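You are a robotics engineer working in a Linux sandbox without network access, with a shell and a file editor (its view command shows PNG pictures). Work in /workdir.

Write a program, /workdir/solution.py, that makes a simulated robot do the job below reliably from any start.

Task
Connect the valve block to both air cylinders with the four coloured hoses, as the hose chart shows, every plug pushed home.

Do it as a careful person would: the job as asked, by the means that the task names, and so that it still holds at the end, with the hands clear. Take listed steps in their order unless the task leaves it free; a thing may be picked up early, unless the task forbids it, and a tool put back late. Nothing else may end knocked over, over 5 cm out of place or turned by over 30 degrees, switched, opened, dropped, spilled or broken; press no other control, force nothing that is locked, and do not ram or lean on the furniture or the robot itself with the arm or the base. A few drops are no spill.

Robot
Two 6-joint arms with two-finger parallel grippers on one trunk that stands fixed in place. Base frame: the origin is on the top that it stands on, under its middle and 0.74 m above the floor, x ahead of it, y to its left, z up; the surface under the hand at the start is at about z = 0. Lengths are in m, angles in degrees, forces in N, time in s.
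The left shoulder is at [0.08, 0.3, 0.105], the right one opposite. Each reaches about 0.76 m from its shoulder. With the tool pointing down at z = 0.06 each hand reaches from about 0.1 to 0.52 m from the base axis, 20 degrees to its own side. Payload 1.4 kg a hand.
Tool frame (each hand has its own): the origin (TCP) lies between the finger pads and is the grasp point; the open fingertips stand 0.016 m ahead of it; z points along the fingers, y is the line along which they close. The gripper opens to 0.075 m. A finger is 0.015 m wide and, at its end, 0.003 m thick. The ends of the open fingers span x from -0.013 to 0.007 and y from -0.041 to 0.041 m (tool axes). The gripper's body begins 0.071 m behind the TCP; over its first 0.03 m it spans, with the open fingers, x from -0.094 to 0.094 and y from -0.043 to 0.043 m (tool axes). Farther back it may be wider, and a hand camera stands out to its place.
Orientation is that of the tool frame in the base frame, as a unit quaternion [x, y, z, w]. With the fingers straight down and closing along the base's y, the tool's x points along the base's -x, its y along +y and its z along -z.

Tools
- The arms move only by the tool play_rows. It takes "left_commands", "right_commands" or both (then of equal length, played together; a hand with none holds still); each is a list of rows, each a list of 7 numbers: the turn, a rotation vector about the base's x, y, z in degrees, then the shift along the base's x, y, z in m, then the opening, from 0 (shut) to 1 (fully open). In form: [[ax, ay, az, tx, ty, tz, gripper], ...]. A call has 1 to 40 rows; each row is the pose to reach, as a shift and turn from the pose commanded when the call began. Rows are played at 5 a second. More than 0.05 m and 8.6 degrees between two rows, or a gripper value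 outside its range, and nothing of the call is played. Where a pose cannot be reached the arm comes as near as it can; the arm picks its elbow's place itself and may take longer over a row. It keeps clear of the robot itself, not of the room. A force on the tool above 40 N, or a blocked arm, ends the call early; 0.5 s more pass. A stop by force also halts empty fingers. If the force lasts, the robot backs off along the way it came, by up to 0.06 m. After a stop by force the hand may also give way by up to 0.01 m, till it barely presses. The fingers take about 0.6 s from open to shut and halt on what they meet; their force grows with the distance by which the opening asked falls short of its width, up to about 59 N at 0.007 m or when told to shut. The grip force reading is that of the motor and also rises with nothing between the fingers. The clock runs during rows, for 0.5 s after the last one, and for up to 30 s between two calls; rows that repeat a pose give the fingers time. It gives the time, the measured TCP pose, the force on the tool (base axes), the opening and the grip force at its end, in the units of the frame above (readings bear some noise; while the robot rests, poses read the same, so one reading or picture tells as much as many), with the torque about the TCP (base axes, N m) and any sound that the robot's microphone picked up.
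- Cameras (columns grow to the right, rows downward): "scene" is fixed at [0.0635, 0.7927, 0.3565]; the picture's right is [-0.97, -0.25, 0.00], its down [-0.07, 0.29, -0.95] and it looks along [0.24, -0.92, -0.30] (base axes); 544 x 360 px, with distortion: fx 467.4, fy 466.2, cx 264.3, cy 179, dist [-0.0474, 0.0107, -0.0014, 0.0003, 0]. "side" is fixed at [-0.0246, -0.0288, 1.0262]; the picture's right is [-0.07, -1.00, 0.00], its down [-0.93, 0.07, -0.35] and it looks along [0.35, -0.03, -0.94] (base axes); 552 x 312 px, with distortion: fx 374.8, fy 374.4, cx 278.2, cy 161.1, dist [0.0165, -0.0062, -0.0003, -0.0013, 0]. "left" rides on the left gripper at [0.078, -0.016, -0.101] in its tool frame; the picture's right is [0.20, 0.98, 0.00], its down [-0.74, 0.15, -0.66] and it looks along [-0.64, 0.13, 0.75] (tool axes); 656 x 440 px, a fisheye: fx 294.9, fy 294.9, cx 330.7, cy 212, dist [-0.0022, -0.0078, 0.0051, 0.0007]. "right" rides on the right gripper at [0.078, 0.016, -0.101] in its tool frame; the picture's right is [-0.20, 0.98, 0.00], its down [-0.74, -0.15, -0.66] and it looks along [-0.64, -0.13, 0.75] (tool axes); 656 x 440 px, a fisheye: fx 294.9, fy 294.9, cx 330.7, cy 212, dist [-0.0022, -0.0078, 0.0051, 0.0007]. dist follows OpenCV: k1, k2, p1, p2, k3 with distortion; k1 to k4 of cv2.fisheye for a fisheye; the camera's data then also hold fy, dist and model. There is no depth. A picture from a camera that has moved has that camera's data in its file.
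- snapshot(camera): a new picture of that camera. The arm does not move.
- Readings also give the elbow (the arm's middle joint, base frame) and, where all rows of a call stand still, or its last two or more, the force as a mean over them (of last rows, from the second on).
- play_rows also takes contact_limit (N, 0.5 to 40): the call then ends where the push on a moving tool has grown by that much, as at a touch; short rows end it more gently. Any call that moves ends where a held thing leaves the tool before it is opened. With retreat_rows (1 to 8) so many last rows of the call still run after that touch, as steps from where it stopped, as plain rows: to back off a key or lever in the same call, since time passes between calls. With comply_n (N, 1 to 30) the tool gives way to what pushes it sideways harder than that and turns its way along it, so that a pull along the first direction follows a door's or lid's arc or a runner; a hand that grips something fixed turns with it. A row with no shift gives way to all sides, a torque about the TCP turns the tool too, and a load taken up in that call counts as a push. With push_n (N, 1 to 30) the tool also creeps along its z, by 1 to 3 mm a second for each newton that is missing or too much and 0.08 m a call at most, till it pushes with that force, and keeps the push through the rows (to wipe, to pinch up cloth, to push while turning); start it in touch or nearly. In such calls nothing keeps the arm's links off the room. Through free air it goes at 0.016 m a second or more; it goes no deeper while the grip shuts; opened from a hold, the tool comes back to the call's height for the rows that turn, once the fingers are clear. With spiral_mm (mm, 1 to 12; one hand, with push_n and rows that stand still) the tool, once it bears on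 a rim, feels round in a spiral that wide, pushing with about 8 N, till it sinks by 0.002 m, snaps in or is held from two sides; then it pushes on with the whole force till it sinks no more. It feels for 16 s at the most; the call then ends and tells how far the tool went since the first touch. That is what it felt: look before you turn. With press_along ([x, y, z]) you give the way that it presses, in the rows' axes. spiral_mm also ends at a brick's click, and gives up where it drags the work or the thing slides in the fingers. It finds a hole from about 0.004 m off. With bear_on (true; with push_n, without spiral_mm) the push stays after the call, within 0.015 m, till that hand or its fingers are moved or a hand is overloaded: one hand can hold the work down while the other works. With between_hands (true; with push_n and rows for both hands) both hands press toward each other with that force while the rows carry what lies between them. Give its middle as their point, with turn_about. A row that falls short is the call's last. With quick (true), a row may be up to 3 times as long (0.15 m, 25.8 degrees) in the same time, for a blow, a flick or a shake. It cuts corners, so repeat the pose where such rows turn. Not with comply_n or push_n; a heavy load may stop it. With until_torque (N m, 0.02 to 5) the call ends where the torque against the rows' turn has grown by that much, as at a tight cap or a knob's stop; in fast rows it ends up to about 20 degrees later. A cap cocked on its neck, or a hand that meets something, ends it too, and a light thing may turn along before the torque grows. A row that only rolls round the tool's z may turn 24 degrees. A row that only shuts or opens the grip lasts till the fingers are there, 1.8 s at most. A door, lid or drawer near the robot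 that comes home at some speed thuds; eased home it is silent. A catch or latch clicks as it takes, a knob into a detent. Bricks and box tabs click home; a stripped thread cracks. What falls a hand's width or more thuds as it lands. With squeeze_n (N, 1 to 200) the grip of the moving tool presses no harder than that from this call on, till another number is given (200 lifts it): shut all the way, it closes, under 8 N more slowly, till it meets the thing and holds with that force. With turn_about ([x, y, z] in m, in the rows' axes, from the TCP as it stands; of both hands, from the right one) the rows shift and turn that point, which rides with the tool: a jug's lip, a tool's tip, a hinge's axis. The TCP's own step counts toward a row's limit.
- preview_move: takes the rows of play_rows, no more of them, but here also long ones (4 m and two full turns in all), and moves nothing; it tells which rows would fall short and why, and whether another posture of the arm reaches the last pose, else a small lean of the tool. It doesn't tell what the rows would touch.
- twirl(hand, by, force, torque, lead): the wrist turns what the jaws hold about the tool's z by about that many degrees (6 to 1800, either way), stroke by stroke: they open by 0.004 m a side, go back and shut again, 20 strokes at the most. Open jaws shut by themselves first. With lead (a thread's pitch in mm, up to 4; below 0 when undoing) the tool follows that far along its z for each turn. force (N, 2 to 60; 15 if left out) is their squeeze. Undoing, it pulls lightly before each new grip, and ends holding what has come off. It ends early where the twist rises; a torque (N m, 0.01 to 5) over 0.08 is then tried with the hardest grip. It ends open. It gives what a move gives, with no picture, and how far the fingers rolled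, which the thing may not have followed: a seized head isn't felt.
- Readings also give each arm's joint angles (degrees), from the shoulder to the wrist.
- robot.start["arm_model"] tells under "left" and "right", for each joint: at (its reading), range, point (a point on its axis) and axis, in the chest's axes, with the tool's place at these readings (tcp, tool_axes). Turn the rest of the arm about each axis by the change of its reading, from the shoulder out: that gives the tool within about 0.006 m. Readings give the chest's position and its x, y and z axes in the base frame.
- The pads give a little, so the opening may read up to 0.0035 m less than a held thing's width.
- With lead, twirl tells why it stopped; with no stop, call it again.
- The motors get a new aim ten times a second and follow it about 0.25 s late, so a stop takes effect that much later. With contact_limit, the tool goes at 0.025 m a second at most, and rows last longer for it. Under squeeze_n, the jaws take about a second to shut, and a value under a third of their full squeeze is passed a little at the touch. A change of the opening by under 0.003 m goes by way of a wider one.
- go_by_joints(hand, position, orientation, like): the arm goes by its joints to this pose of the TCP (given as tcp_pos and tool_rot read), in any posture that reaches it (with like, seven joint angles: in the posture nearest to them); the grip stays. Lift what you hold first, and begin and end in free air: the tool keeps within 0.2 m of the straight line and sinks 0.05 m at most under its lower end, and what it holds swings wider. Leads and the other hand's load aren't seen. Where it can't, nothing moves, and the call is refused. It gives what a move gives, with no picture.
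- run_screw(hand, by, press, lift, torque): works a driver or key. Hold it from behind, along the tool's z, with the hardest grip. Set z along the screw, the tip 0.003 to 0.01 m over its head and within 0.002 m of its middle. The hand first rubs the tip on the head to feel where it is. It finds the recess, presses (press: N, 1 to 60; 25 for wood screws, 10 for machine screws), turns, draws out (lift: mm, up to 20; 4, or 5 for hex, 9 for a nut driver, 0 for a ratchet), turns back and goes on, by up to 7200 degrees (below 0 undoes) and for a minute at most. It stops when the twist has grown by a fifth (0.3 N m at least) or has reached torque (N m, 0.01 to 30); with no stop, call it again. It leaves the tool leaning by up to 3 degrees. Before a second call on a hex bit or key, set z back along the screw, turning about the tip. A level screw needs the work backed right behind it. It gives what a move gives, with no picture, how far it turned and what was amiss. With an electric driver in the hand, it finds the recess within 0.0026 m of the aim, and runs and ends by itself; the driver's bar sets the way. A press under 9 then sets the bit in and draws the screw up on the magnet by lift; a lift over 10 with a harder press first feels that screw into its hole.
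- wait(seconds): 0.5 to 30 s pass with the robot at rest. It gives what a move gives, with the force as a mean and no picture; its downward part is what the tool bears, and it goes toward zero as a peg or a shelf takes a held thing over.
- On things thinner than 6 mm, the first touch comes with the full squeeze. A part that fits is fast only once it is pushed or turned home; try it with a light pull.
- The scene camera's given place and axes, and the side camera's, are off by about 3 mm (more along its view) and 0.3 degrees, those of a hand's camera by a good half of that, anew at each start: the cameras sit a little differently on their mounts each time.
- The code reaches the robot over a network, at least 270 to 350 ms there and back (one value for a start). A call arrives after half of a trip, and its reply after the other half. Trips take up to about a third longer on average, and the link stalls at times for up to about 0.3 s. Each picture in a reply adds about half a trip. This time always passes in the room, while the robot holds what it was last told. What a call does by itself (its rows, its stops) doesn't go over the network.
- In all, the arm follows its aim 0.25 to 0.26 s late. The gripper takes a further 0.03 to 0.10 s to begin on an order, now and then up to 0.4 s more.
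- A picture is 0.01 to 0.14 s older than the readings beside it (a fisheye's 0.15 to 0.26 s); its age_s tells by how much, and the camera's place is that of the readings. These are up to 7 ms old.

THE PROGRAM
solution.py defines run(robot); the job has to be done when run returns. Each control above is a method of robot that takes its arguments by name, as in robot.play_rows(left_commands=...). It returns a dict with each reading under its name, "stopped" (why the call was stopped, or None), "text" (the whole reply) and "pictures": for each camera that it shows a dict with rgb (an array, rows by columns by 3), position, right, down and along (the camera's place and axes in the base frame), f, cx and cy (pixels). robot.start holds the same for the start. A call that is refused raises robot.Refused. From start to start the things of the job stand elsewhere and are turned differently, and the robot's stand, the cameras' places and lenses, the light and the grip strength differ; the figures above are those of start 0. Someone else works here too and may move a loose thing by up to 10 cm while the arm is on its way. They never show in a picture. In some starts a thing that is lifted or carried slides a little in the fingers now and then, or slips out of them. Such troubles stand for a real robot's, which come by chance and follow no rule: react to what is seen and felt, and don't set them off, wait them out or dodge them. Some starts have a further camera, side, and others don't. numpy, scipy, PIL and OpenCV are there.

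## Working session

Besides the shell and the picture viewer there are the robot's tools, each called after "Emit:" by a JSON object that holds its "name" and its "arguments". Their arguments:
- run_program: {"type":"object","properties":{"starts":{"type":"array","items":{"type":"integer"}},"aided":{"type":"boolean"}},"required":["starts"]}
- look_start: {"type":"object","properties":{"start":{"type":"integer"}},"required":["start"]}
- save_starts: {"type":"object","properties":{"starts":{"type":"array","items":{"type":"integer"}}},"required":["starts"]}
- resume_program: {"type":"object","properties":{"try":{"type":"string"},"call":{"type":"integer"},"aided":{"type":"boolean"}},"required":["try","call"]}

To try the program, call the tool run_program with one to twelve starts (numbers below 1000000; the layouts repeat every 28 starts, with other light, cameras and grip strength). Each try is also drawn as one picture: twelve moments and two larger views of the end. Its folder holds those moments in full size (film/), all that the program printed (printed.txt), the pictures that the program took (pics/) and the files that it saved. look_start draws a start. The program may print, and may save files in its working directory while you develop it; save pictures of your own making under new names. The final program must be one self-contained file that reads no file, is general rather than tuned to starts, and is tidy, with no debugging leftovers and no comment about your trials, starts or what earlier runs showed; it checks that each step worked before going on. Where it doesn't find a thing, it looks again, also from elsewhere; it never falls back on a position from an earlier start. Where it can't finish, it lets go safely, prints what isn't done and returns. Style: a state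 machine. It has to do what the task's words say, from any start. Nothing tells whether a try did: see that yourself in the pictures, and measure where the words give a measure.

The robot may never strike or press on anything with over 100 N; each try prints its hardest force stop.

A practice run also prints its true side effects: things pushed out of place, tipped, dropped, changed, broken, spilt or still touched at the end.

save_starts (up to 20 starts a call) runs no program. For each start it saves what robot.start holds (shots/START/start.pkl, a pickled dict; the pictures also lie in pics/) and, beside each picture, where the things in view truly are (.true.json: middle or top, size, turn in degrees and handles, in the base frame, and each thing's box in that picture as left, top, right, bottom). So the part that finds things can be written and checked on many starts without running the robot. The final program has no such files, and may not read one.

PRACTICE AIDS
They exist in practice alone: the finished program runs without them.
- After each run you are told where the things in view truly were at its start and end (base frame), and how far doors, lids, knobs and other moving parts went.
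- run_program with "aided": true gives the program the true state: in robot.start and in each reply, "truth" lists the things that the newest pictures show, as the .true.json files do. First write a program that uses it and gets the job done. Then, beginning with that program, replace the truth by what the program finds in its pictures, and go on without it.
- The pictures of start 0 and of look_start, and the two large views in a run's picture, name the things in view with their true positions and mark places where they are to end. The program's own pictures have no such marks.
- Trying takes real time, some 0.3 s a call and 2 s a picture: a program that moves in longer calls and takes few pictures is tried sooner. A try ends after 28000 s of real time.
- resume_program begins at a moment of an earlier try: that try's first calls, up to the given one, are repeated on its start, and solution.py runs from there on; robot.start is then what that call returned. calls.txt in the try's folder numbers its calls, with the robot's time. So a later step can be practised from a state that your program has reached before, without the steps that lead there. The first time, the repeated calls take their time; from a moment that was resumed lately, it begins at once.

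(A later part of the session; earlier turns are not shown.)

```bash
cd /workdir && cat src/g_job.py
```

```text
# ---------------------------------------------------------------- the job

class State(Enum):
    FIND_PLATE = auto()
    READ_CHART = auto()
    PLAN = auto()
    HOVER = auto()
    GRASP = auto()
    LIFT = auto()
    LAY_DOWN = auto()
    ALIGN = auto()
    ENTER = auto()
    PUSH_HOME = auto()
    RELEASE = auto()
    LET_GO = auto()
    INSPECT = auto()
    FINISH = auto()


class Lost(Exception):
    """The plug has left the fingers, or the arm was stopped."""


class Job:
    # Poses of the left hand in the base frame, mirrored for the right: place, yaw and lean.
    PARK = ((0.22, 0.36, 0.19), 0, 18)
    PLATE_LOOKS = (((0.22, 0.12, 0.17), -10, 14), ((0.2, 0.2, 0.18), -35, 18), ((0.2, 0.05, 0.18), -20, 18))
    TABLE_LOOKS = ((((0.2, 0.24, 0.17), -10, 6), ((0.22, 0.07, 0.17), -25, 8)),
                   (((0.3, 0.3, 0.14), -30, 5), ((0.3, -0.04, 0.14), -40, 5), ((0.17, 0.12, 0.15), 10, -5)))
    # Where the tip is aimed, try by try, from the middle of the port: y and z in mm.
    AIMS = ((0, 0.3), (0, 0.3), (0, 2), (0, -1.5), (2, 0.5), (-2, 0.5), (0, 4), (0, -3.5))
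    HOVER_Z, CARRY_Z, CLEAR_Z = 0.095, 0.075, 0.11
    MOST_ERRANDS = 45

    def __init__(self, robot):
        self.robot = robot
        self.plate = Plate()
        self.calibration = Calibration()
        self.arms = {side: Arm(robot, side, self.calibration) for side in SIDES}
        self.arm = self.arms["right"]
        self.survey = Survey()
        self.planner = Planner(self)
        self.chart = {}
        self.plugged = {}
        self.errand = None
        self.errands = 0
        self.held = None

    def run(self):
        state = State.FIND_PLATE
        while state is not State.FINISH:
            try:
                state = getattr(self, state.name.lower())()
            except (Lost, OutOfReach):
                state = State.FINISH if state is State.LET_GO else State.LET_GO
        self.finish()

    # What is known.

    def free_ports(self, colour):
        return sorted((port for port in self.chart[colour] if port not in self.plugged), key=lambda p: -PORT_Y[p])

    def loose_plugs(self, colour=None):
        return [plug for each in ([colour] if colour else self.chart)
                for plug in self.survey.best_plugs(each, len(self.free_ports(each)))]

    def all_plugs_known(self):
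        return sum(plug.score > 0.5 for plug in self.loose_plugs()) + len(self.plugged) == len(PORT_Y)

    # Looking.

    def anchor(self, view, learn=True):
        """Works out the camera's pose from the plate in the picture, else from the arm's readings."""
        camera, _, covariance = self.calibration.predict(self.arm)
        loaded = np.diag([1 * DEG] * 3 + [0.003] * 3) ** 2 * (not learn)
        fit = self.plate.locate(view, camera, covariance + loaded, self.plugged)
        view.anchored = fit.share > 0.6 and fit.count > 50
        view.camera = fit.camera if view.anchored else camera
        view.fit, view.prediction = fit, (camera, _, covariance)
        if view.anchored and learn:
            self.calibration.correct(self.arm, fit)
        return view

    def look(self, learn=True):
        return self.anchor(self.arm.snapshot(), learn)

    def look_at_table(self):
        table = Table(self.look(), self.plugged)
        self.survey.add(table)
        return table

    def look_at_plug(self):
        """Looks at the plate and the held plug, which may have slid in the fingers."""
        view = self.look()
        share, pose = PlugModel(self.errand.plug.colour, view, self.held).fit_held((0.1, 8, 0.3), (0.002, 0.0002, 0.002))
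        step = pose.step_from(self.held)
        self.note("held", share, step)
        if share > 0.45 and (np.linalg.norm(step[:3]) > 2 * DEG or np.linalg.norm(np.cross(step[3:], unit(pose.p))) > 0.0005):
            self.held = pose
        return share > 0.45

    def depth_in_port(self, view, port, colour):
        """How deep a plug of this colour sits in a port, or None if none is seen there."""
        share, pose = PlugModel(colour, view, view.camera.inverse() @ in_port(port, HOME_DEPTH - 0.003)).fit_in_port()
        self.note("port", port, share, (view.camera @ pose).apply(X * TIP_END) - port_mouth(port))
        return (view.camera @ pose).apply(X * TIP_END)[0] if share > 0.45 else None

    def note(self, *things):
        pass

    # Moving.

    def to_base_pose(self, place, yaw, lean, opening=GRASP_OPENING):
        sign = 1 if self.arm.side == "left" else -1
        goal = Pose(tool_turn(sign * yaw * DEG, lean * DEG), np.multiply(place, [1, sign, 1]))
        self.arm.swing(self.arm.chain.solve(goal, self.arm.chain.home), opening)

    def use(self, arm):
        if arm is not self.arm:
            self.to_base_pose(*self.PARK)
            self.arm = arm

    def tool_for(self, plug_pose):
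        """The tool's pose that puts the held plug at this pose."""
        return plug_pose @ (self.arm.mount @ self.held).inverse()

    def held_tip(self):
        return (self.arm.mount @ self.held).apply(X * TIP_END)

    def carry(self, *tools, speed=0.1, **options):
        """Moves the held plug, and checks that it is still held and that nothing holds it back."""
        self.arm.move(*tools, speed=speed, **options)
        self.check_grip()
        if self.arm.reply["stopped"] or np.linalg.norm(self.arm.tool.p - tools[-1].p) > 0.015:
            self.note("held back", self.arm.tool.p - tools[-1].p)
            raise Lost

    def check_grip(self):
        if not self.errand.grasp.on_hose and self.arm.opening < 0.011:
            self.note("slipped", self.arm.opening)
            raise Lost

    def fail(self):
        self.planner.failures.append((self.errand.plug.colour, self.errand.plug.place, self.errand.grasp))

    # The states.

    def find_plate(self):
        for arm in self.arms.values():
            self.use(arm)
            for pose in self.PLATE_LOOKS:
                self.to_base_pose(*pose, FULL_OPENING)
                view, read_camera = arm.snapshot(), arm.read_tool @ arm.nominal_mount
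                fit = self.plate.search(view, read_camera)
                if fit.share > 0.78 and fit.count > 100:
                    break
            else:
                return State.FINISH
            if arm.side == SIDES[0]:
                self.calibration.place_plate(read_camera @ fit.camera.inverse())
            camera, _, covariance = self.calibration.predict(arm)
            self.calibration.correct(arm, self.plate.refine(view, fit.camera, camera, np.linalg.inv(covariance), ()))
            for pose in self.TABLE_LOOKS[0]:
                self.to_base_pose(*pose)
                self.look_at_table()
        return State.READ_CHART

    def read_chart(self):
        self.chart = {"red": "1B", "blue": "2A", "yellow": "3D", "black": "4C"}
        return State.PLAN

    def plan(self):
        """Looks over the table, from more places while plugs are missing, and picks the next errand."""
        if len(self.plugged) == len(PORT_Y):
            return State.INSPECT
        self.errands += 1
        if self.errands > self.MOST_ERRANDS:
            return State.FINISH
        first = self.arm
        other = next(arm for arm in self.arms.values() if arm is not first)
        for arm, poses in ((first, 0), (other, 0), (other, 1), (first, 1)):
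            if not self.all_plugs_known():
                self.use(arm)
                for pose in self.TABLE_LOOKS[poses]:
                    self.to_base_pose(*pose)
                    self.look_at_table()
        self.errand = self.planner.choose()
        return State.HOVER if self.errand else State.FINISH

    def hover(self):
        """Looks at the plug from just above, as it may have been moved."""
        errand = self.errand
        self.use(errand.arm)
        self.arm.swing(self.arm.joints(errand.grasp.tool(errand.plug.pose).at_height(self.HOVER_Z), self.arm.chain.home),
                       FULL_OPENING / 2)
        plugs = [plug for plug in self.look_at_table().plugs() if plug.colour == errand.plug.colour
                 and np.linalg.norm(plug.place - errand.plug.place) < 0.02]
        plug = max(plugs, key=lambda p: p.score, default=None)
        self.note("hover", plug and (plug.place, plug.yaw / DEG, plug.score))
        if plug is None or not self.planner.can_go(self.arm, errand.grasp.tool(plug.pose), self.plugged):
            self.fail()
            return State.PLAN
        if abs(wrap(plug.yaw - errand.plug.yaw)) > 25 * DEG:
            return State.PLAN
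        errand.plug = plug
        return State.GRASP

    def grasp(self):
        """Comes down shut and opens right over the plug, so that no other hose gets between the fingers."""
        arm, grasp, plug = self.arm, self.errand.grasp, self.errand.plug
        tool = grasp.tool(plug.pose)
        above = tool.shifted(Z * (0.008 if grasp.on_hose else 0.018))
        arm.move(tool.at_height(0.08), opening=0.0)
        arm.move(above)
        arm.grip(GRASP_OPENING)
        self.look()
        arm.settle(above, np.array([0.002, 0.002, 0.004]), 2)
        arm.move(tool.shifted(-Z * 0.0015), speed=0.04, free=False)
        self.survey.age(plug.colour)
        self.note("down", arm.tool.p - tool.p)
        if arm.tool.p[2] - tool.p[2] > 0.0065:
            raise Lost
        arm.grip(0.0)
        self.note("grip", arm.opening)
        if not (0.0015 < arm.opening < 0.007 if grasp.on_hose else 0.012 < arm.opening < 0.0152):
            raise Lost
        view = self.look()
        centre = plug.place - (plug.place - arm.tool.p) @ arm.tool.R[:, 1] * arm.tool.R[:, 1]
        yaw = np.arctan2(-arm.tool.R[0, 1], arm.tool.R[1, 1]) + np.pi * grasp.reverse
        self.held = view.camera.inverse() @ plug_pose(np.r_[centre[:2], SLEEVE_RADIUS + 0.001], yaw)
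        if self.errand.port:
            share, self.held = PlugModel(plug.colour, view, self.held).fit_held((0.1, 3, 1), (0.004, 0.002, 0.0007))
            self.note("first fit", share, (arm.mount @ self.held).p, np.degrees((view.camera @ self.held).R[2, 0]))
        return State.LIFT

    def lift(self):
        """Draws the plug back from under whatever lies over its tip, and lifts it."""
        plug, tool = self.errand.plug, self.arm.tool
        back = -0.02 * heading(plug.yaw)
        back[0] -= max(0.0, plug.pose.apply(X * TIP_END)[0] + back[0] + 0.012)
        self.carry(tool.shifted(back + Z * 0.005), tool.shifted(back).at_height(self.CARRY_Z), free=False)
        return State.ALIGN if self.errand.port else State.LAY_DOWN

    def lay_down(self):
        errand = self.errand
        if errand.spot is None:
            port = errand.port
            spots = self.planner.spots(errand.plug, port, None, True)
            errand.spot = self.planner.laying(self.arm, errand.plug, errand.grasp, spots)[1]
            if errand.spot is None:
                raise OutOfReach
            self.carry(self.arm.tool.shifted(-X * 0.015), speed=0.05, free=False)
        tool = errand.grasp.tool(errand.spot)
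        self.carry(self.arm.tool.at_height(self.CARRY_Z), tool.at_height(self.CARRY_Z))
        self.arm.move(tool.shifted(Z * 0.001), speed=0.06, free=False)
        self.errand = None
        return State.LET_GO

    def align(self):
        port = self.errand.port
        above = self.tool_for(in_port(port, -0.02).shifted(Z * 0.028))
        self.carry(self.arm.tool.at_height(max(above.p[2], self.CARRY_Z)), above)
        seen = self.look_at_plug()
        home = self.tool_for(in_port(port, HOME_DEPTH))
        if not seen or not self.planner.can_go(self.arm, home, self.plugged):
            self.note("bad hold", seen)
            return State.LAY_DOWN
        self.carry(self.tool_for(in_port(port, -0.016)), self.tool_for(in_port(port, -0.01)), speed=0.06)
        self.look_at_plug()
        return State.ENTER

    def enter(self):
        """Feels for the bore with a light push; where the tip meets the rim, it looks and tries beside."""
        arm, port = self.arm, self.errand.port
        for aim in self.AIMS:
            shift = np.r_[0, aim] / 1000
            near = self.tool_for(in_port(port, -0.004).shifted(shift))
            self.carry(near, speed=0.02)
            arm.settle(near, np.array([0.002, 0.0007, 0.0007]))
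            arm.move(near.shifted(X * 0.006), speed=0.015, free=False, rest=0)
            arm.press(near.shifted(X * 0.008), self.held_tip(), X, [1.5, 3, 4.5, 6, 7.5, 9, 10])
            self.check_grip()
            tip = arm.tool.apply(self.held_tip()) - port_mouth(port)
            self.note("probe", aim, tip)
            if tip[0] > 0.0068 and np.linalg.norm(tip[1:]) < 0.007:
                return State.PUSH_HOME
            view = self.look(learn=False)
            tip = (view.camera @ self.held).apply(X * TIP_END)
            self.note("missed", tip - port_mouth(port))
            if view.anchored and abs(tip[0]) < 0.004:
                ray = unit(tip - view.camera.p)
                self.held = self.held.shifted(-0.7 * tip[0] / ray[0] * ray @ view.camera.R)
            arm.press(near, self.held_tip(), X, [6, 2, 0], rest=0)
            self.carry(near.shifted(-X * 0.006), speed=0.03, free=False)
            self.look_at_plug()
        return State.LAY_DOWN

    def push_home(self):
        """Pushes until the plug is deep enough, and tries it with a light pull."""
        arm, port, tip = self.arm, self.errand.port, self.held_tip()
        shift = np.clip(arm.tool.apply(tip) - port_mouth(port), -0.002, 0.002) * [0, 1, 1]
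        home = self.tool_for(in_port(port, HOME_DEPTH).shifted(shift))
        for force in (14, 17, 20):
            arm.press(home, tip, X, [10, force - 2, force, force, force, force])
            deepest = arm.tool.apply(tip)[0]
            self.note("push", force, deepest, "snap" in arm.reply["text"])
            if deepest > HOME_DEPTH + 0.0035 or "snap" in arm.reply["text"]:
                break
        arm.press(home, tip, X, [10, 6, 2, -2, -5, -8, -8, -8])
        self.check_grip()
        pulled = arm.tool.apply(tip)[0]
        self.note("pull", pulled)
        view = self.look(learn=False); self.note("pull cam", (view.camera @ self.held).apply(X * TIP_END) - port_mouth(port))
        if pulled > HOME_DEPTH - 0.0045:
            arm.press(home, tip, X, [-4, 0, 3, 3, 0])
            return State.RELEASE
        self.errand.pushes = getattr(self.errand, "pushes", 0) + 1
        self.carry(self.tool_for(in_port(port, -0.012)), speed=0.03, free=False)
        self.look_at_plug()
        return State.ENTER if self.errand.pushes < 3 else State.LAY_DOWN

    def release(self):
        arm, port, colour = self.arm, self.errand.port, self.errand.plug.colour
        arm.grip(GRASP_OPENING)
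        self.plugged[port], self.errand, self.held = colour, None, None
        arm.move(arm.tool.shifted([-0.003, 0, 0.03]), speed=0.06, free=False)
        self.depth_in_port(self.look(), port, colour)
        return State.LET_GO

    def let_go(self):
        """Lowers what may still be held, opens the fingers and takes the hand up."""
        arm = self.arm
        if self.errand:
            self.fail()
            self.survey.age(self.errand.plug.colour)
            if arm.aim == 0 and arm.opening > 0.0015 and arm.tool.p[2] > 0.03:
                back = arm.tool.shifted(-X * max(0.0, arm.tool.p[0] + 0.09))
                arm.move(back, back.at_height(0.024), speed=0.06, free=False)
        if arm.aim < GRASP_OPENING:
            arm.grip(GRASP_OPENING)
        self.errand = self.held = None
        arm.move(arm.tool.shifted(-X * 0.005).at_height(max(arm.tool.p[2], self.CLEAR_Z)), free=False)
        return State.PLAN

    def inspect(self):
        return State.FINISH

    def finish(self):
        self.to_base_pose(*self.PARK)
        for colour, ports in self.chart.items():
            for port in self.free_ports(colour):
                print(f"Not done: the {colour} hose is not plugged into port {port}.")


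def run(robot):
    Job(robot).run()
```

```bash
cd /workdir && cat src/c_plate.py src/d_plug.py
```

```text
# ---------------------------------------------------------------- the test plate

def port_mouth(port):
    return np.array([0.0, PORT_Y[port], PORT_Z])


def in_port(port, depth):
    """The pose of a plug whose tip is this deep in a port."""
    return Pose(np.eye(3), port_mouth(port) + X * (depth - TIP_END))


class PlateFit:
    def __init__(self, camera, info=None, count=0, share=0.0):
        self.camera, self.info, self.count, self.share = camera, info, count, share
        self.quality = count * share


class Plate:
    """Edge model of the plate: dark end caps and solenoids, white labels and port bores."""

    def __init__(self):
        self.edges, self.boxes = [], []
        for port, y in PORT_Y.items():
            for angle in np.arange(12) * 30 * DEG:
                out = Y * np.cos(angle) + Z * np.sin(angle)
                self.add_edge(port_mouth(port) + out * BORE_RADIUS, np.cross(X, out), out, -X, port=port)
            if port.isalpha():
                self.add_dark_box([FACE_X, y - 0.0122, FOOT_Z], [BACK_X, y + 0.0122, TOP_Z], (8, 5, 10))
                self.add_label(np.array([FACE_X, y, 0.05605]), Y * 0.0083, Z * 0.0077)
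                self.boxes.append(([0.001, y - 0.009, PORT_Z - 0.009], [FACE_X, y + 0.009, PORT_Z + 0.009]))
        for low, high in ((0.0066, 0.066), (-0.066, -0.0066)):
            self.add_dark_box([0.0285, low, TOP_Z], [0.0518, high, 0.0823], (4, 12, 4))
        for left, right in ("AB", "CD"):
            self.boxes.append(([0.014, PORT_Y[right], 0.012], [0.05, PORT_Y[left], 0.06]))
        self.boxes.append(([FACE_X, -0.074, FOOT_Z], [BACK_X, 0.074, TOP_Z]))
        self.point, self.along, self.bright, self.face, self.other_face, self.port = (
            np.array(column) for column in zip(*self.edges))
        self.outline = self.other_face.any(1)
        self.low, self.high = (np.array(corners) for corners in zip(*self.boxes))

    def add_edge(self, point, along, bright, face, other_face=(0, 0, 0), port=""):
        self.edges.append((point, along, bright, face, other_face, port))

    def add_label(self, middle, half_width, half_height):
        for out, along in ((half_width, half_height), (half_height, half_width)):
            for sign in (-1, 1):
                for share in (-0.6, -0.2, 0.2, 0.6):
                    self.add_edge(middle + sign * out + share * along, unit(along), -sign * unit(out), -X)

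    def add_dark_box(self, low, high, counts):
        self.boxes.append((low, high))
        middle, half = np.add(low, high) / 2, np.subtract(high, low) / 2
        for a, count in enumerate(counts):
            along, first, second = np.roll(np.eye(3), -a, 0)
            for face in (first, -first):
                for other in (second, -second):
                    for share in np.linspace(-1, 1, count + 2)[1:-1]:
                        self.add_edge(middle + half * (face + other + share * along),
                                      along, face + other, face, other)

    def covers(self, points, eye):
        """Whether a part of the plate lies between each point and the eye."""
        way = (eye - points)[:, None] + 1e-9
        a, b = (self.low + 6e-4 - points[:, None]) / way, (self.high - 6e-4 - points[:, None]) / way
        enter, leave = np.minimum(a, b).max(2), np.maximum(a, b).min(2)
        return ((leave > enter) & (leave > 0)).any(1)

    def visible(self, view, camera, taken=()):
        """Indices, pixels and dark-to-bright normals of the edges that face this camera."""
        to_eye = unit(camera.p - self.point)
        first, second = (to_eye * self.face).sum(1), (to_eye * self.other_face).sum(1)
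        outline = (first * second < 0) & (np.abs(first) > 0.03) & (np.abs(second) > 0.03)
        index = np.flatnonzero(np.where(self.outline, outline, first > 0.25) & ~np.isin(self.port, list(taken)))
        index = index[~self.covers(self.point[index], camera.p)]
        return index, *view.edges(self.point[index], self.along[index], self.bright[index], camera)

    def camera_slopes(self, view, camera, index):
        slopes = view.slopes(self.point[index], camera)
        return np.concatenate([np.cross(slopes, (self.point[index] - camera.p)[:, None]), -slopes], -1)

    def refine(self, view, camera, prior, prior_info, taken):
        for reach in (8, 5, 3, 2, 2):
            index, pixels, normals = self.visible(view, camera, taken)
            free = view.is_free(pixels)
            if free.sum() < 30:
                return PlateFit(camera)
            index, pixels, normals = index[free], pixels[free], normals[free]
            offset, weight = seek_edges(view.gradient(0.7), pixels, normals, reach, 0.035)
            J = np.einsum("nk,nkj->nj", normals, self.camera_slopes(view, camera, index))
            step, info, residual = robust_step(J, offset, weight, prior_info, camera.step_from(prior), reach, 0.9)
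            camera = camera.moved(step)
        good = (weight > 0) & (np.abs(residual) < 1)
        return PlateFit(camera, info, good.sum(), good.mean())

    def likely_turns(self, view, camera, span, count=3):
        """The camera, turned by up to span, in the ways that best lay the model on the picture."""
        index, pixels, normals = self.visible(view, camera)
        inside = np.flatnonzero((np.abs(pixels - view.centre) < view.size / 2 + 20).all(1))[::2]
        if len(inside) < 10:
            return []
        J = self.camera_slopes(view, camera, index[inside])[:, :, :3] @ camera.R
        fine, coarse = (np.linspace(-span, span, 2 * int(span / (step * DEG)) + 3) for step in (0.6, 1.4))
        turns = np.stack(np.meshgrid(fine, fine, coarse), -1).reshape(-1, 3)
        found = sample(view.gradient(2.0) * view.free[..., None],
                       pixels[inside] + np.einsum("nkj,gj->gnk", J, turns))
        score = np.clip((found * normals[inside]).sum(-1), -0.03, 0.08).sum(1)
        cameras = []
        for _ in range(count):
            best = turns[score.argmax()]
            cameras.append(Pose(camera.R @ turn(best), camera.p))
            score[np.linalg.norm((turns - best) * [1, 1, 0.4], axis=1) < 1.5 * DEG] = -np.inf
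        return cameras

    def locate(self, view, prior, covariance, taken=()):
        """The camera's pose near a prior one."""
        info = np.linalg.inv(covariance)
        fit = self.refine(view, prior, prior, info, taken)
        if fit.share > 0.8:
            return fit
        span = np.clip(2.5 * np.sqrt(np.diag(covariance)[:3].max()), 2.5 * DEG, 8 * DEG)
        others = [self.refine(view, camera, prior, info, taken) for camera in self.likely_turns(view, prior, span)]
        return max([fit] + others, key=lambda f: f.quality)

    def search(self, view, read_camera):
        """The camera's pose in the plate's frame, wherever the plate stands ahead of the robot."""
        gradient = view.gradient(3.5) * view.free[..., None]
        grid = np.stack(np.meshgrid(np.arange(0.3, 0.64, 0.01), np.arange(-0.3, 0.3, 0.007), 0.0), -1).reshape(-1, 3)
        guesses = []
        for tilt in np.array([-4, 0, 4]) * DEG:
            camera = Pose(read_camera.R @ turn(X * tilt), read_camera.p)
            origins = camera.local(grid).astype(np.float32)
            for yaw in np.arange(-66, 67, 3) * DEG:
                middle = Pose(turn(Z * yaw), grid.mean(0)).inverse() @ camera
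                index, _, normals = self.visible(view, middle)
                few = np.flatnonzero(self.outline[index])[::5]
                points = origins[:, None] + (self.point[index[few]] @ middle.R).astype(np.float32)
                score = np.clip((sample(gradient, view.pixel(points)) * normals[few]).sum(-1), -0.02, 0.05).sum(1)
                guesses.append((score.max(), Pose(turn(Z * yaw), grid[score.argmax()]).inverse() @ camera))
        covariance = np.diag([2 * DEG] * 3 + [0.03] * 3) ** 2
        best = PlateFit(None)
        for _, camera in sorted(guesses, key=lambda guess: -guess[0])[:12]:
            best = max(best, self.locate(view, camera, covariance), key=lambda f: f.quality)
            if best.share > 0.85 and best.count > 120:
                break
        return best


# ---------------------------------------------------------------- plugs

def table_colour(view):
    """The colour that the bare table has, or would have, at each pixel."""
    small = cv2.resize(np.log(view.rgb + 6), None, fx=0.25, fy=0.25, interpolation=cv2.INTER_AREA)
    pixels = np.dstack(np.indices(small.shape[:2])[::-1]) * 4 + 1.5
    rays = view.ray(pixels) @ view.camera.R.T
    distance = view.camera.p[2] / np.maximum(-rays[..., 2], 1e-3)
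    table = view.is_free(pixels) & (view.camera.p[0] + rays[..., 0] * distance < -0.003) & (distance < 0.8)
    usual = np.median(small[table] if table.sum() > 50 else small[view.is_free(pixels)], 0)
    grey = table & (np.ptp(small - usual, axis=-1) < 0.15)
    bare = grey
    for _ in range(3):
        weight = bare.astype(np.float32)
        colour = cv2.GaussianBlur(small * weight[..., None], (0, 0), 5) + 1e-3 * usual
        colour /= cv2.GaussianBlur(weight, (0, 0), 5)[..., None] + 1e-3
        bare = grey & ((small - colour).mean(-1) > -0.1)
    return np.exp(cv2.resize(colour, tuple(view.size.tolist())))


def colour_maps(ratio):
    """From colours as a ratio to grey: how much of each hose colour each one is, 0 to 1."""
    level = ratio.mean(-1)
    tint = ratio / level[..., None] - 1
    strength = np.linalg.norm(tint, axis=-1) + 1e-6
    maps = {}
    for name, hue in HUES.items():
        along = tint @ unit(np.float32(hue))
        maps[name] = np.clip(along / np.linalg.norm(hue), 0, 1) * np.clip((along / strength - 0.8) / 0.1, 0, 1)
    maps["black"] = np.clip(-np.log(level) - 0.15, 0, 1.3) * np.clip((0.27 - strength) / 0.1, 0, 1)
    return {name: values.astype(np.float32) for name, values in maps.items()}


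def plug_pose(centre, yaw, pitch=0.0):
    """A plug's frame: the origin in the middle of its sleeve, x toward its tip."""
    return Pose(turn(Z * yaw) @ turn(-Y * pitch), centre)


def yaw_of(pose):
    return np.arctan2(pose.R[1, 0], pose.R[0, 0])


# Per point of a sleeve's outline: its place along the axis (-1 to 1) and its angle round it.
OUTLINE = np.array([(t, a) for t in np.linspace(-0.8, 0.8, 7) for a in (0, 180)]
                   + [(1, a) for a in (35, 55, 75, 105, 125, 145)] + [(-1, a) for a in (25, 40, 140, 155)])


def sleeve_outline(centres, axes, eye):
    """For sleeves seen from the eye: points on their outlines, and the way out at each."""
    along, angle = OUTLINE[:, :1], OUTLINE[:, 1:] * DEG
    centres, axes = centres[..., None, :], axes[..., None, :]
    to_eye = unit(eye - centres)
    facing = (axes * to_eye).sum(-1, keepdims=True) + 1e-6
    side = unit(np.cross(axes, to_eye))
    bulge = -np.sign(along * facing) * unit(to_eye - facing * axes)
    points = centres + SLEEVE_HALF * along * axes + SLEEVE_RADIUS * (np.cos(angle) * side + np.sin(angle) * bulge)
    outward = np.cos(angle) * np.abs(facing) * side + np.sin(angle) * along * unit(axes - facing * to_eye)
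    return points, unit(outward)


class Plug:
    def __init__(self, colour, pose, score):
        self.colour, self.pose, self.score = colour, pose, score
        self.place, self.yaw = pose.p, yaw_of(pose)
        self.sharpness = 0.0


class Table:
    """What one view shows of the plugs and hoses on the table."""

    STEP = 0.002
    GRID = np.stack(np.meshgrid(np.arange(-0.45, 0.0, STEP), np.arange(-0.55, 0.55, STEP), SLEEVE_RADIUS,
                                indexing="ij"), -1)[:, :, 0].astype(np.float32)

    def __init__(self, view, seated):
        self.view = view
        self.maps = colour_maps((view.rgb + 6) / table_colour(view))
        covered = np.zeros(view.free.shape, np.uint8)
        corners = np.array([[x, y, z] for x in (-0.032, 0.002) for y in (-0.009, 0.009) for z in (-0.009, 0.009)])
        for port in seated:
            view.fill_hull(covered, port_mouth(port) + corners, view.camera)
        self.open = view.free * (1 - covered)

    def amount(self, colour, points):
        """How much of the colour shows at each point, and whether the point is in view."""
        pixels = self.view.project(points)
        seen = sample(self.open, pixels) > 0.5
        return sample(self.maps[colour], pixels) * seen, seen

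    def sleeve_score(self, colour, centres, axes):
        """How well sleeves at these places are filled with the colour, and stand out by it."""
        points, outward = sleeve_outline(centres, axes, self.view.camera.p)
        inside, seen = self.amount(colour, points - 0.002 * outward)
        outside, seen_outside = self.amount(colour, points + 0.002 * outward)
        core = self.amount(colour, points - 0.0055 * outward)[0]
        contrast = np.where(seen & seen_outside, np.minimum(inside - outside, 0.55), -0.2) / 0.55
        return contrast.mean(-1) * np.minimum(core / 0.75, 1).mean(-1) ** 2

    def hose_score(self, colour, centres, axes):
        """How surely hoses leave these sleeves at their rear ends."""
        back, aside = np.meshgrid(np.linspace(0.029, 0.05, 6), np.linspace(-0.1, 0.1, 5), indexing="ij")
        way = aside[..., None] * np.cross(Z, axes)[..., None, None, :] - axes[..., None, None, :]
        amount, seen = self.amount(colour, centres[..., None, None, :] + back[..., None] * way - 0.001 * Z)
        return np.where(seen.mean(-1) > 0.7, np.minimum(amount.max(-1) / 0.6, 1), 0.5).mean(-1)

    def fit(self, colour, pose):
        view, prior = self.view, pose
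        info = np.diag(np.r_[2 * DEG, 2 * DEG, 4 * DEG, 0.002, 0.002, 0.0007] ** -2.0)
        for reach in (0.002, 0.0015):
            points, outward = sleeve_outline(pose.p, pose.R[:, 0], view.camera.p)
            slopes = view.slopes(points, view.camera)
            out = np.einsum("nkj,nj->nk", slopes, outward)
            reach = max(1.5, reach * np.linalg.norm(out, axis=1).mean())
            offsets = np.linspace(-reach, reach, 25)
            line = view.project(points)[:, None] + offsets[:, None] * unit(out)[:, None]
            strength = sample(self.maps[colour], line - unit(out)[:, None]) \
                - sample(self.maps[colour], line + unit(out)[:, None])
            offset, weight = best_edges(strength * (sample(self.open, line) > 0.5), offsets, 0.1)
            along = np.einsum("nk,nkj->nj", unit(out), slopes)
            J = np.c_[np.cross(points - pose.p, along), along]
            pose = pose.moved(robust_step(J, offset, weight, info, pose.step_from(prior), reach, 0.8)[0])
        return plug_pose(np.r_[pose.p[:2], SLEEVE_RADIUS], yaw_of(pose))

    def sharpness(self, points):
        """How well each point is seen: 0 if hidden or too far off, else more the nearer it is."""
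        to_eye = self.view.camera.p - points
        distance = np.linalg.norm(to_eye, axis=-1)
        seen = (sample(self.open, self.view.project(points)) > 0.5) & (to_eye[..., 2] > 0.42 * distance)
        return (seen * np.maximum(0.46 - distance, 0)).astype(np.float32)

    def plugs(self):
        pixels, seen = self.view.project(self.GRID), self.sharpness(self.GRID) > 0
        found = []
        for colour in COLOURS:
            flat = sample(self.maps[colour], pixels) * seen
            thick = cv2.GaussianBlur(flat, (0, 0), 2.2)
            peaks = (thick > 0.5) & (thick >= cv2.dilate(thick, disc(3))) & (cv2.blur(flat, (27, 27)) < 0.45)
            plugs = [self.plug_at(colour, centre) for centre in self.GRID[peaks][np.argsort(-thick[peaks])[:30]]]
            for plug in sorted(filter(None, plugs), key=lambda p: -p.score):
                if all(np.linalg.norm(plug.place - p.place) > 0.013 for p in found if p.colour == colour):
                    found.append(plug)
        return found

    def plug_at(self, colour, centre):
        yaw = 0.0
        for turns, shift in ((np.arange(30) * 12, 0.009), (np.linspace(-9, 9, 7), 0.003)):
            yaws, ahead, aside = np.meshgrid(yaw + turns * DEG, np.linspace(-1, 1, 7), np.linspace(-0.3, 0.3, 3))
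            axes = np.c_[np.cos(yaws.ravel()), np.sin(yaws.ravel()), np.zeros(yaws.size)]
            centres = centre + shift * (ahead.reshape(-1, 1) * axes + aside.reshape(-1, 1) * np.cross(Z, axes))
            scores = self.sleeve_score(colour, centres, axes) * (2 + self.hose_score(colour, centres, axes)) / 3
            centre, yaw, score = centres[scores.argmax()], yaws.ravel()[scores.argmax()], scores.max()
            if score < 0.25:
                return None
        return Plug(colour, self.fit(colour, plug_pose(centre, yaw)), score) if score > 0.35 else None


class PlugModel:
    """Edge model of a plug seen from close behind. Its pose is in the camera's frame."""

    # The colour channels in which each sleeve is darkest.
    DARKEST = {"red": (0, 0.5, 0.5), "yellow": (0, 0, 1), "blue": (1, 0, 0), "black": (0.45, 0.45, 0.1)}
    # Arcs of the sleeve's two rims, the nut and the hose: x, radius, angles, 1 if bright outside.
    ARCS = ((-0.0143, 0.0068, (-40, -27, -15, 195, 207, 220), 1),
            (0.0147, 0.0071, range(42, 140, 12), 1),
            (-0.0143, 0.0051, range(30, 151, 24), -1),
            (-0.02, 0.002, range(10, 171, 40), 1))

    def __init__(self, colour, view, pose):
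        self.mix, self.view, self.prior = self.DARKEST[colour], view, pose
        self.visible = (1 - view.fingers).astype(np.float32)

    def outline(self, pose):
        """Points on the plug's edges, with the way along each edge and toward its bright side."""
        axis = pose.R[:, 0]
        side = unit(np.cross(pose.p, axis))
        near = np.cross(side, axis)
        edges = [(x * axis + sign * 0.0072 * side, axis, sign * side)
                 for x in (-0.0125, -0.0105, -0.0085) for sign in (-1, 1)]
        for x, radius, angles, bright in self.ARCS:
            for angle in np.radians(angles):
                out = np.cos(angle) * side + np.sin(angle) * near
                edges.append((x * axis + radius * out, np.cross(axis, out), bright * out))
        points, along, bright = (np.array(column) for column in zip(*edges))
        return points + pose.p, along, bright

    def likely_poses(self, slide, pitches):
        """The ways in which the plug may have slid and pitched that best suit the picture."""
        prior, across = self.prior, self.prior.R[:, 1]
        points, along, bright = self.outline(prior)
        normals = self.view.edges(points, along, bright, IDENTITY)[1]
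        gradient = self.view.gradient(1.2, self.mix) * self.visible[..., None]
        shifts, guesses = np.linspace(-1, 1, 31)[:, None] * slide, []
        for pitch in pitches:
            turned = (points - prior.p) @ turn(across * pitch).T + prior.p
            found = sample(gradient, self.view.pixel(turned + shifts[:, None]))
            score = np.clip((found * normals).sum(-1), -0.04, 0.08).sum(1)
            guesses.append((score.max(), prior.moved(np.r_[across * pitch, shifts[score.argmax()]])))
        return [pose for _, pose in sorted(guesses, key=lambda guess: -guess[0])[:3]]

    def refine(self, pose, info):
        for reach in (4, 3, 2):
            points, along, bright = self.outline(pose)
            pixels, normals = self.view.edges(points, along, bright, IDENTITY)
            offset, weight = seek_edges(self.view.gradient(0.7, self.mix), pixels, normals, reach, 0.025)
            seen = sample(self.visible, pixels) > 0.5
            shift = np.einsum("nk,nkj->nj", normals, self.view.slopes(points, IDENTITY))
            J = np.c_[np.cross(points - pose.p, shift), shift]
            step, _, residual = robust_step(J, offset, weight * seen, info, pose.step_from(self.prior), reach, 1.0)
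            pose = pose.moved(step)
        return (weight * (np.abs(residual) < 1))[seen].sum() / max(seen.sum(), 24), pose

    def fit(self, turns, shifts, slide, pitches):
        """The share of edges found, and the pose; turns and shifts are its spread in its own axes."""
        axes = np.kron(np.eye(2), self.prior.R)
        info = axes @ np.diag(np.r_[np.radians(turns), shifts] ** -2.0) @ axes.T
        starts = [self.prior] + self.likely_poses(slide, np.radians(pitches))
        return max((self.refine(pose, info) for pose in starts), key=lambda fit: fit[0])

    def fit_held(self, turns, shifts):
        slide = 0.009 * unit(np.cross(self.prior.R[:, 1], self.prior.p))
        return self.fit(turns, shifts, slide, range(-24, 25, 3))

    def fit_in_port(self):
        return self.fit((0.1, 3, 3), (0.01, 0.0007, 0.0005), 0.011 * self.prior.R[:, 0], [0])
```

```bash
cd /workdir && cat src/f_plan.py; cat dev/hooks.py dev/lg.py dev/build.sh solution.py
```

```text
# ---------------------------------------------------------------- planning

class Survey:
    """What is known of the table: the loose plugs, where hoses lie and where something tall stands."""

    GRID = Table.GRID
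    TALL_Z = 0.055

    def __init__(self):
        self.plugs = []
        self.sharpness = np.zeros(self.GRID.shape[:2], np.float32)
        self.hoses = {colour: np.full_like(self.sharpness, 0.1) for colour in COLOURS}
        self.tall, self.tall_seen = np.ones_like(self.sharpness), np.zeros_like(self.sharpness)

    def value(self, grid_map, points):
        return sample(grid_map, ((points[..., :2] - self.GRID[0, 0, :2]) / Table.STEP)[..., ::-1])

    def age(self, moved_colour):
        """After a hose has been handled, newer pictures overrule all that is known."""
        self.plugs = [plug for plug in self.plugs if plug.colour != moved_colour]
        self.sharpness *= 0.01
        for plug in self.plugs:
            plug.sharpness *= 0.01

    def add(self, table):
        low, high = self.GRID * [1, 1, 0] + Z * 0.004, self.GRID * [1, 1, 0] + Z * self.TALL_Z
        sharpness = table.sharpness(low)
        better = sharpness > self.sharpness
        self.sharpness[better] = sharpness[better]
        for colour in COLOURS:
            self.hoses[colour][better] = table.amount(colour, low[better])[0]
        amount, seen = table.amount("yellow", high)
        bulky = cv2.morphologyEx(cv2.morphologyEx(np.uint8(amount > 0.3), cv2.MORPH_CLOSE, disc(1)),
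                                 cv2.MORPH_OPEN, disc(5))
        self.tall[cv2.erode(np.uint8(seen), disc(6)) > bulky] = 0
        self.tall_seen[bulky > 0] = 1
        self.add_plugs(table)

    def add_plugs(self, table):
        outline = np.array([[x, y, 0] for x in (-0.025, 0, 0.022) for y in (-0.012, 0.012)])
        self.plugs = [plug for plug in self.plugs
                      if table.sharpness(plug.pose.apply(outline)).min() < plug.sharpness + 0.02]
        for plug in table.plugs():
            plug.sharpness = float(table.sharpness(plug.pose.apply(outline)).mean())
            same = [other for other in self.plugs
                    if other.colour == plug.colour and np.linalg.norm(other.place - plug.place) < 0.02]
            if all(other.sharpness * other.score < plug.sharpness * plug.score for other in same):
                self.plugs = [other for other in self.plugs if other not in same] + [plug]

    def near_tall(self, points, cells):
        return self.value(cv2.dilate(self.tall * self.tall_seen, disc(cells)), points) > 0.5

    def best_plugs(self, colour, count):
        """The surest loose plugs of a colour, from left to right."""
        plugs = [plug for plug in self.plugs if plug.colour == colour and not self.near_tall(plug.place, 3)]
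        return sorted(sorted(plugs, key=lambda plug: -plug.score)[:count], key=lambda plug: -plug.place[1])

    def clutter(self, colour, points):
        """How much of other hoses lies at these points, along the last but one axis."""
        return self.value(np.max([self.hoses[other] for other in COLOURS if other != colour], 0), points).mean(-1)


def solid(corners):
    """Points all over a convex part."""
    return np.array([a + (b - a) * share for a, b in combinations(corners, 2) for share in np.linspace(0, 1, 6)])


@dataclass(frozen=True)
class Grasp:
    """How a plug is taken: the tool's lean, how far behind the sleeve's middle, and which way round."""
    lean: float
    back: float = 0.004
    reverse: bool = False

    @property
    def on_hose(self):
        return self.back > 2 * SLEEVE_HALF

    def tool(self, plug_pose):
        R = tool_turn(yaw_of(plug_pose) + np.pi * self.reverse, self.lean * DEG)
        place = plug_pose.apply(-X * self.back)
        return Pose(R, place - Z * (SLEEVE_RADIUS + R[2] @ FINGER[0]))


@dataclass
class Errand:
    """An arm takes a plug to a port, or, with no port, lays it down at a spot."""
    arm: Arm
    plug: Plug
    grasp: Grasp
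    port: str = None
    spot: Pose = None


class Planner:
    """Chooses the next errand. Hoses keep their U shape: the plugs of one never pass each other."""

    HAND = np.vstack([solid(FINGER + Y * GRASP_OPENING / 2) * [1, sign, 1] for sign in (-1, 1)]
                     + [solid(BODY), solid(CAMERA)])
    FOOTPRINT = np.array([[x, y, 0] for x in np.linspace(-0.012, 0.012, 7) for y in np.linspace(-0.016, 0.016, 9)])
    PLUGGING_GRASPS = {Grasp(20): 0.0, Grasp(15): 0.1, Grasp(26): 0.1, Grasp(20, 0.01): 0.25}
    SHIFTING_GRASPS = {**PLUGGING_GRASPS, Grasp(6): 0.3, Grasp(34): 0.3, Grasp(10, -0.008): 0.4,
                       Grasp(10, 0.042): 0.8, Grasp(20, 0.055): 0.9,
                       Grasp(8, 0.0, True): 0.8, Grasp(8, 0.045, True): 1.2}
    NARROWEST, WIDEST = 0.045, 0.29

    def __init__(self, job):
        self.job, self.survey = job, job.survey
        self.failures = []

    def collides(self, tool, taken):
        """Whether the open hand would touch the plate, the chart, a plugged-in plug or anything tall."""
        points, plate = tool.apply(self.HAND), self.job.plate
        low = np.vstack([plate.low, *(port_mouth(port) - [0.045, 0.008, 0.008] for port in taken), [0.09, -1, 0]])
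        high = np.vstack([plate.high, *(port_mouth(port) + [0.0, 0.008, 0.008] for port in taken), [1, 1, 1]])
        if ((points[:, None] > low - 0.0015) & (points[:, None] < high + 0.0015)).all(2).any():
            return True
        flat = self.job.calibration.plate().apply(points)[:, None, :2]
        if (np.linalg.norm(flat - [[0, 0], [0.06, 0.3], [0.06, -0.3]], axis=-1) < 0.065).any():
            return True
        return bool(self.survey.near_tall(points[(points[:, 2] < 0.078) & (points[:, 0] < 0)], 4).any())

    def can_go(self, arm, tool, taken):
        return not self.collides(tool, taken) and arm.reaches(tool, tool.at_height(0.1))

    def grasp_cost(self, plug, grasp):
        clutter = self.survey.clutter(plug.colour, plug.pose.apply(self.FOOTPRINT - X * grasp.back))
        failed = [1.0 if other == grasp else 0.3 for colour, place, other in self.failures
                  if colour == plug.colour and np.linalg.norm(place - plug.place) < 0.025]
        return self.SHIFTING_GRASPS[grasp] + 4 * float(clutter) + sum(failed)

    def takings(self, plug, grasps):
        """The arms and grasps that can take a plug, with their costs, the best first."""
        found = []
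        for cost, grasp in sorted(((self.grasp_cost(plug, g), g) for g in grasps), key=lambda pair: pair[0]):
            for arm in self.job.arms.values():
                if self.can_go(arm, grasp.tool(plug.pose), self.job.plugged):
                    stretch = np.linalg.norm(arm.joints(grasp.tool(plug.pose), arm.chain.home) - arm.chain.home)
                    found.append((cost + 0.1 * stretch + 0.05 * (arm is not self.job.arm), arm, grasp))
        return sorted(found, key=lambda taking: taking[0])

    def untidiness(self, places, port, partner):
        """The cost of bringing a plug to these places while its partner stays where it is."""
        if partner is None:
            return np.zeros(places.shape[:-1])
        place, partner_port = partner
        aside = (places[..., 1] - place[1]) * np.sign(PORT_Y[port] - PORT_Y[partner_port])
        apart = np.linalg.norm(places[..., :2] - place[:2], axis=-1)
        return 40 * np.maximum(self.NARROWEST - aside, 0) + 25 * np.maximum(apart - self.WIDEST, 0)

    def in_the_way(self, port, plug):
        """The other loose plugs that could not be taken any more once this port is filled."""
        return [other for other in self.job.loose_plugs() if other is not plug and other.place[0] > -0.1
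                and self.collides(Grasp(20).tool(other.pose), [port])
                and not self.collides(Grasp(20).tool(other.pose), [])]

    def plugging(self, plug, port, partner):
        for cost, arm, grasp in self.takings(plug, self.PLUGGING_GRASPS):
            if self.can_go(arm, grasp.tool(in_port(port, HOME_DEPTH)), self.job.plugged):
                cost += float(self.untidiness(in_port(port, 0).p, port, partner))
                return cost + 3 * len(self.in_the_way(port, plug)), Errand(arm, plug, grasp, port)
        return np.inf, None

    def spots(self, plug, port, partner, eager):
        """Free places for a plug with their costs, the best first; if eager, near to its port."""
        places = np.stack(np.meshgrid(np.arange(-0.25, -0.085, 0.01), np.arange(-0.3, 0.301, 0.01), SLEEVE_RADIUS),
                          -1).reshape(-1, 3)
        moved = np.linalg.norm(places - plug.place, axis=1)
        cost = 6 * self.survey.clutter(plug.colour, places[:, None] + self.FOOTPRINT * [2.5, 1.4, 1])
        cost += self.untidiness(places, port, partner) + 2 * np.abs(places[:, 0] + 0.13) + 2 * (moved < 0.04)
        cost += 8 * np.abs(places[:, 1] - PORT_Y[port]) if eager else 5 * moved
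        for other in self.job.loose_plugs():
            if other is not plug:
                cost += 40 * np.maximum(0.05 - np.linalg.norm(places - other.place, axis=1), 0)
        return [(cost[k], places[k]) for k in np.argsort(cost)[:240:3]]

    def laying(self, arm, plug, grasp, spots):
        """The best of these spots at which this arm can lay the plug down, with its cost."""
        for yaw in np.radians([0, 40, -40, 80, -80]):
            for cost, place in spots:
                if self.can_go(arm, grasp.tool(plug_pose(place, yaw)), self.job.plugged):
                    return cost + abs(yaw), plug_pose(place, yaw)
        return np.inf, None

    def shifting(self, plug, port, partner, eager):
        spots, best, arms = self.spots(plug, port, partner, eager), (np.inf, None), []
        for cost, arm, grasp in self.takings(plug, self.SHIFTING_GRASPS):
            if arm not in arms:
                spot_cost, spot = self.laying(arm, plug, grasp, spots)
                best = min(best, (cost + spot_cost, Errand(arm, plug, grasp, spot=spot)), key=lambda o: o[0])
                arms += [arm] if spot else []
        return best

    def jobs(self, colour):
        """For each loose plug of a colour: its port, and the place and port of its partner."""
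        plugs, ports = self.job.loose_plugs(colour), self.job.free_ports(colour)
        if len(plugs) == 2:
            return [(plugs[k], ports[k], (plugs[1 - k].place, ports[1 - k])) for k in range(2)]
        return [(plug, min(ports, key=lambda port: abs(PORT_Y[port] - plug.place[1])), None) for plug in plugs]

    def options(self, colour):
        """The errands that bring a hose on, with their costs."""
        options = []
        for plug, port, partner in self.jobs(colour):
            options.append(self.plugging(plug, port, partner))
            if options[-1][0] < 1:
                continue
            cost, errand = self.shifting(plug, port, partner, True)
            options.append((cost + 2 - 8 * abs(plug.place[1] - PORT_Y[port]) + 1.2, errand))
            for other in self.in_the_way(port, plug):
                their_job = next(job for job in self.jobs(other.colour) if job[0] is other)
                cost, errand = self.shifting(*their_job, False)
                options.append((cost + 1.5, errand))
        return options

    def choose(self):
        """The cheapest errand; hoses with the least way to go come first."""
        ways = {colour: max(abs(plug.place[1] - PORT_Y[port]) for plug, port, _ in self.jobs(colour))
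                for colour in COLOURS if self.jobs(colour)}
        best = (np.inf, None)
        for colour in sorted(ways, key=ways.get):
            wait = 10 * ways[colour]
            if wait < best[0]:
                best = min([best] + [(cost + wait, errand) for cost, errand in self.options(colour)],
                           key=lambda option: option[0])
        return best[1]
import pickle, time, numpy as np, sol
from sol import *
np.set_printoptions(suppress=True,linewidth=220)
LOG=[]
import builtins
say=builtins.print
def print(*a):
    with open('dbg.txt','a') as f: say(*a,file=f)
class Spy:
    def __init__(s,robot): s.r=robot; s.start=robot.start; s.Refused=robot.Refused; s.truth=robot.start.get('truth'); s.n=0; s.pic=None
    def __getattr__(s,k):
        f=getattr(s.r,k)
        def g(**kw):
            r=f(**kw); s.n+=1
            if r.get('truth'): s.truth=r['truth']
            if k=='snapshot': s.pic=r['pictures'][kw['camera']]
            else:
                extra=[l for l in r['text'].split('\n') if 'joints allow' not in l and 'stops so far' not in l and 'heard: snap' not in l and not any(l.startswith(k) for k in ('t:','left_','right_','chest','head pan'))]
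                if extra or r['stopped']: print('   ##',s.n,r['t'],r['stopped'],extra)
            return r
        return g
def mm(v): return (np.asarray(v)*1000).round(1)
def dg(v): return np.degrees(v).round(2)
_anchor=Job.anchor
def anchor(s,view,*a,**k):
    arm=s.arm; _anchor(s,view,*a,**k); d=view.fit.camera.step_from(view.prediction[0])
    big=np.linalg.norm(d[3:])>0.002 or not view.anchored
    print('    look' if not big else '  LOOK',len(LOG),arm.side[0],view.fit.count,round(view.fit.share,2),dg(d[:3]).round(1),mm(d[3:]))
    LOG.append(dict(side=arm.side,pic=s.robot.pic,mount=view.mount,opening=view.opening,camera=view.camera,anchored=view.anchored,q=arm.q.copy(),truth=s.robot.truth,plate=s.calibration.plate(),tool=arm.tool,call=s.robot.n,tag=getattr(s,'tag',None),held=s.held,plugged=dict(s.plugged),colour=s.errand and s.errand.plug.colour))
    return view
Job.anchor=anchor
def fmt(x):
    if isinstance(x,np.ndarray): return str(mm(x).tolist()) if len(x)!=6 else str(dg(x[:3]).round(1).tolist()+mm(x[3:]).tolist())
    if isinstance(x,(float,np.floating)): return '%.1fmm'%(x*1000) if abs(x)<0.05 else '%.2f'%x
    if isinstance(x,tuple): return '('+' '.join(map(fmt,x))+')'
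    return str(x)
Job.note=lambda s,*t: print('  ',*map(fmt,t))
def pl(p): return '%s(%d,%d,%d|%.2f)'%(p.colour[:3],p.place[0]*1e3,p.place[1]*1e3,p.yaw/DEG,p.score)
_choose=Planner.choose
def choose(s):
    t=time.process_time(); e=_choose(s); j=s.job
    print('PLUGS',''.join(j.plugged),*map(pl,j.loose_plugs()))
    if e: print('DO',e.arm.side,pl(e.plug),'%d/%d/%d'%(e.grasp.lean,e.grasp.back*1e3,e.grasp.reverse),'->',e.port or (mm(e.spot.p[:2]).tolist(),round(yaw_of(e.spot)/DEG)),'call',j.robot.n,'look',len(LOG),'t',round(j.arm.reply['t']),'cpu',round(time.process_time()-t,1))
    return e
Planner.choose=choose
for _st in State:
    def _wrap(f,name):
        def g(s):
            s.tag=name
            if name=='plan' and getattr(s,'ck',None): checkpoint(s,'%s_%d'%(s.ck,s.robot.n))
            try: return f(s)
            except (Lost,OutOfReach) as e: print('  EXC',name,type(e).__name__); raise
        return g
    setattr(Job,_st.name.lower(),_wrap(getattr(Job,_st.name.lower()),_st.name.lower()))
def save(): pickle.dump(LOG,open('log.pkl','wb'))
def checkpoint(job,name,**extra):
    r=job.robot; job.robot=None
    for a in job.arms.values(): a.robot=None
    pickle.dump((job,r.n,r.truth,extra),open('/workdir/dev/ck_%s.pkl'%name,'wb')); job.robot=r
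    for a in job.arms.values(): a.robot=r
    print('CHECKPOINT',name,'call',r.n)
def restore(robot,name):
    job,n,truth,extra=pickle.load(open('/workdir/dev/ck_%s.pkl'%name,'rb')); job.robot=robot; robot.n=n; robot.truth=truth
    for a in job.arms.values(): a.robot=robot
    return job,extra
def true_plugs(job,colour=None):
    P=job.calibration.plate(); yaw=job.calibration.state[3]
    return [(t['name'].split()[0],P.local(np.array(t['centre'])),wrap(np.radians(t['yaw']+90)-yaw),t['tilt']) for t in job.robot.truth if 'plug' in t['name'] and (colour is None or t['name'].startswith(colour))]
# compact log: one line per errand, routine values left out
import sys,re
def show(run,full=False,lo=0,hi=999):
    lines=[]; cur=None; plugs=''
    for l in open(f'/workdir/runs/{run}/dbg.txt'):
        l=re.sub(r'\s+',' ',l.strip()).replace(', ',',').replace('mm','')
        if l.startswith('look'): continue
        if l.startswith('LOOK'):
            w=l.split()
            if int(w[3])>50 and float(w[4])>0.6: continue
            l='NOANCHOR %s %s %s'%(w[1],w[3],w[4])
        if l.startswith('PLUGS'): plugs=l; continue
        if l.startswith('DO'):
            cur=[re.sub(r' cpu.*| t \d+','',l[3:]).replace('call ','c').replace('look ','L').replace('.0,',',').replace('.0]',']')]; lines.append(cur)
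            if full>1: cur[0]=plugs+'\n'+cur[0]
            continue
        if cur is None: cur=['start']; lines.append(cur)
        n=[float(x) for x in re.findall(r'-?\d+\.?\d*',l)]
        if not full:
            if l.startswith('hover (') or l.startswith('pull cam') or l.startswith('grip 13'): continue
            if l.startswith('down') and max(map(abs,n))<2: continue
            if l.startswith('held ') and 'back' not in l and n[0]>0.55 and max(map(abs,n[1:4]))<3 and max(map(abs,n[4:]))<1.5: continue
            if l.startswith('first fit') and n[0]>0.55 and abs(n[1]-2.8)<3 and abs(n[4])<3: continue
            if l.startswith('probe (0 0.30)') and n[2]>9 and not any('probe' in c for c in cur): continue
            if l.startswith('push 14') and n[1]>16: continue
            if l.startswith('pull ') and n[0]>8.4: continue
            if l.startswith('port') and n[-4]>0.55 and abs(n[-3]-13.3)<1: continue
        if l.startswith('##'): l=l[:75]
        cur.append(l)
    print('==',run)
    for c in lines[lo:hi]: print('; '.join(c))
if __name__=='__main__':
    a=sys.argv[1:]; full=sum(x=='-f' for x in a); r=[x for x in a if ':' in x]; lo,hi=map(int,r[0].split(':')) if r else (0,999)
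    for run in a:
        if 'start' in run: show(run.split('/')[-1],full,lo,hi)
#!/bin/bash
cd /workdir/src; cat [a-z]_*.py > /workdir/dev/sol.py
import sys; sys.path.insert(0,'/workdir/dev')
from hooks import *
def run(robot):
    robot=Spy(robot); job=Job(robot)
    try: job.run()
    finally: save(); say(''.join(sorted(job.plugged)),job.errands)
```

```bash
cd /workdir && git add -A src dev/*.py dev/*.sh >/dev/null 2>&1; git commit -qm "pipeline" 2>&1 | tail -1; ls runs | tail -8; grep -n "##" runs/019_start2/dbg.txt | head -4 | cut -c1-700; grep -n "^DO" runs/019_start2/dbg.txt | head -8 | cut -c1-200
```

```text
bash: line 98: git: command not found
017_start55
018_start0
018_start1
018_start2
019_start0
019_start1
019_start2
019_start3
112:   ## 165 348.2 None ["right hand out of reach, approached as far as the arm can: row 3 (row 3: the arm would meet the robot's body; short by 0.005 m and 0.0 degrees)"]
115:   ## 167 351.3 None ["right hand out of reach, approached as far as the arm can: row 1 (row 1: the arm would meet the robot's body; short by 0.02 m and 0.0 degrees)"]
116:   ## 168 352.6 None ["right hand out of reach, approached as far as the arm can: row 1 (row 1: the arm would meet the robot's body; short by 0.046 m and 0.0 degrees)"]
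118:   ## 170 354.6 None ["right hand out of reach, approached as far as the arm can: row 1 (row 1: the arm would meet the robot's body; short by 0.042 m and 8.0 degrees)"]
6:DO right bla(-106,-25,-10|0.75) 20/4/0 -> 4 call 14 look 4 t 47 cpu 0.4
28:DO right bla(-95,-136,-33|0.82) 20/4/0 -> C call 43 look 13 t 106 cpu 0.2
48:DO right blu(-78,54,11|0.78) 20/4/0 -> 2 call 69 look 20 t 156 cpu 2.5
85:DO left blu(-88,137,30|0.72) 20/4/0 -> A call 128 look 35 t 264 cpu 0.2
105:DO right red(-173,-178,38|0.96) 20/4/0 -> ([-130.0, 50.0], 0) call 154 look 42 t 322 cpu 3.7
```

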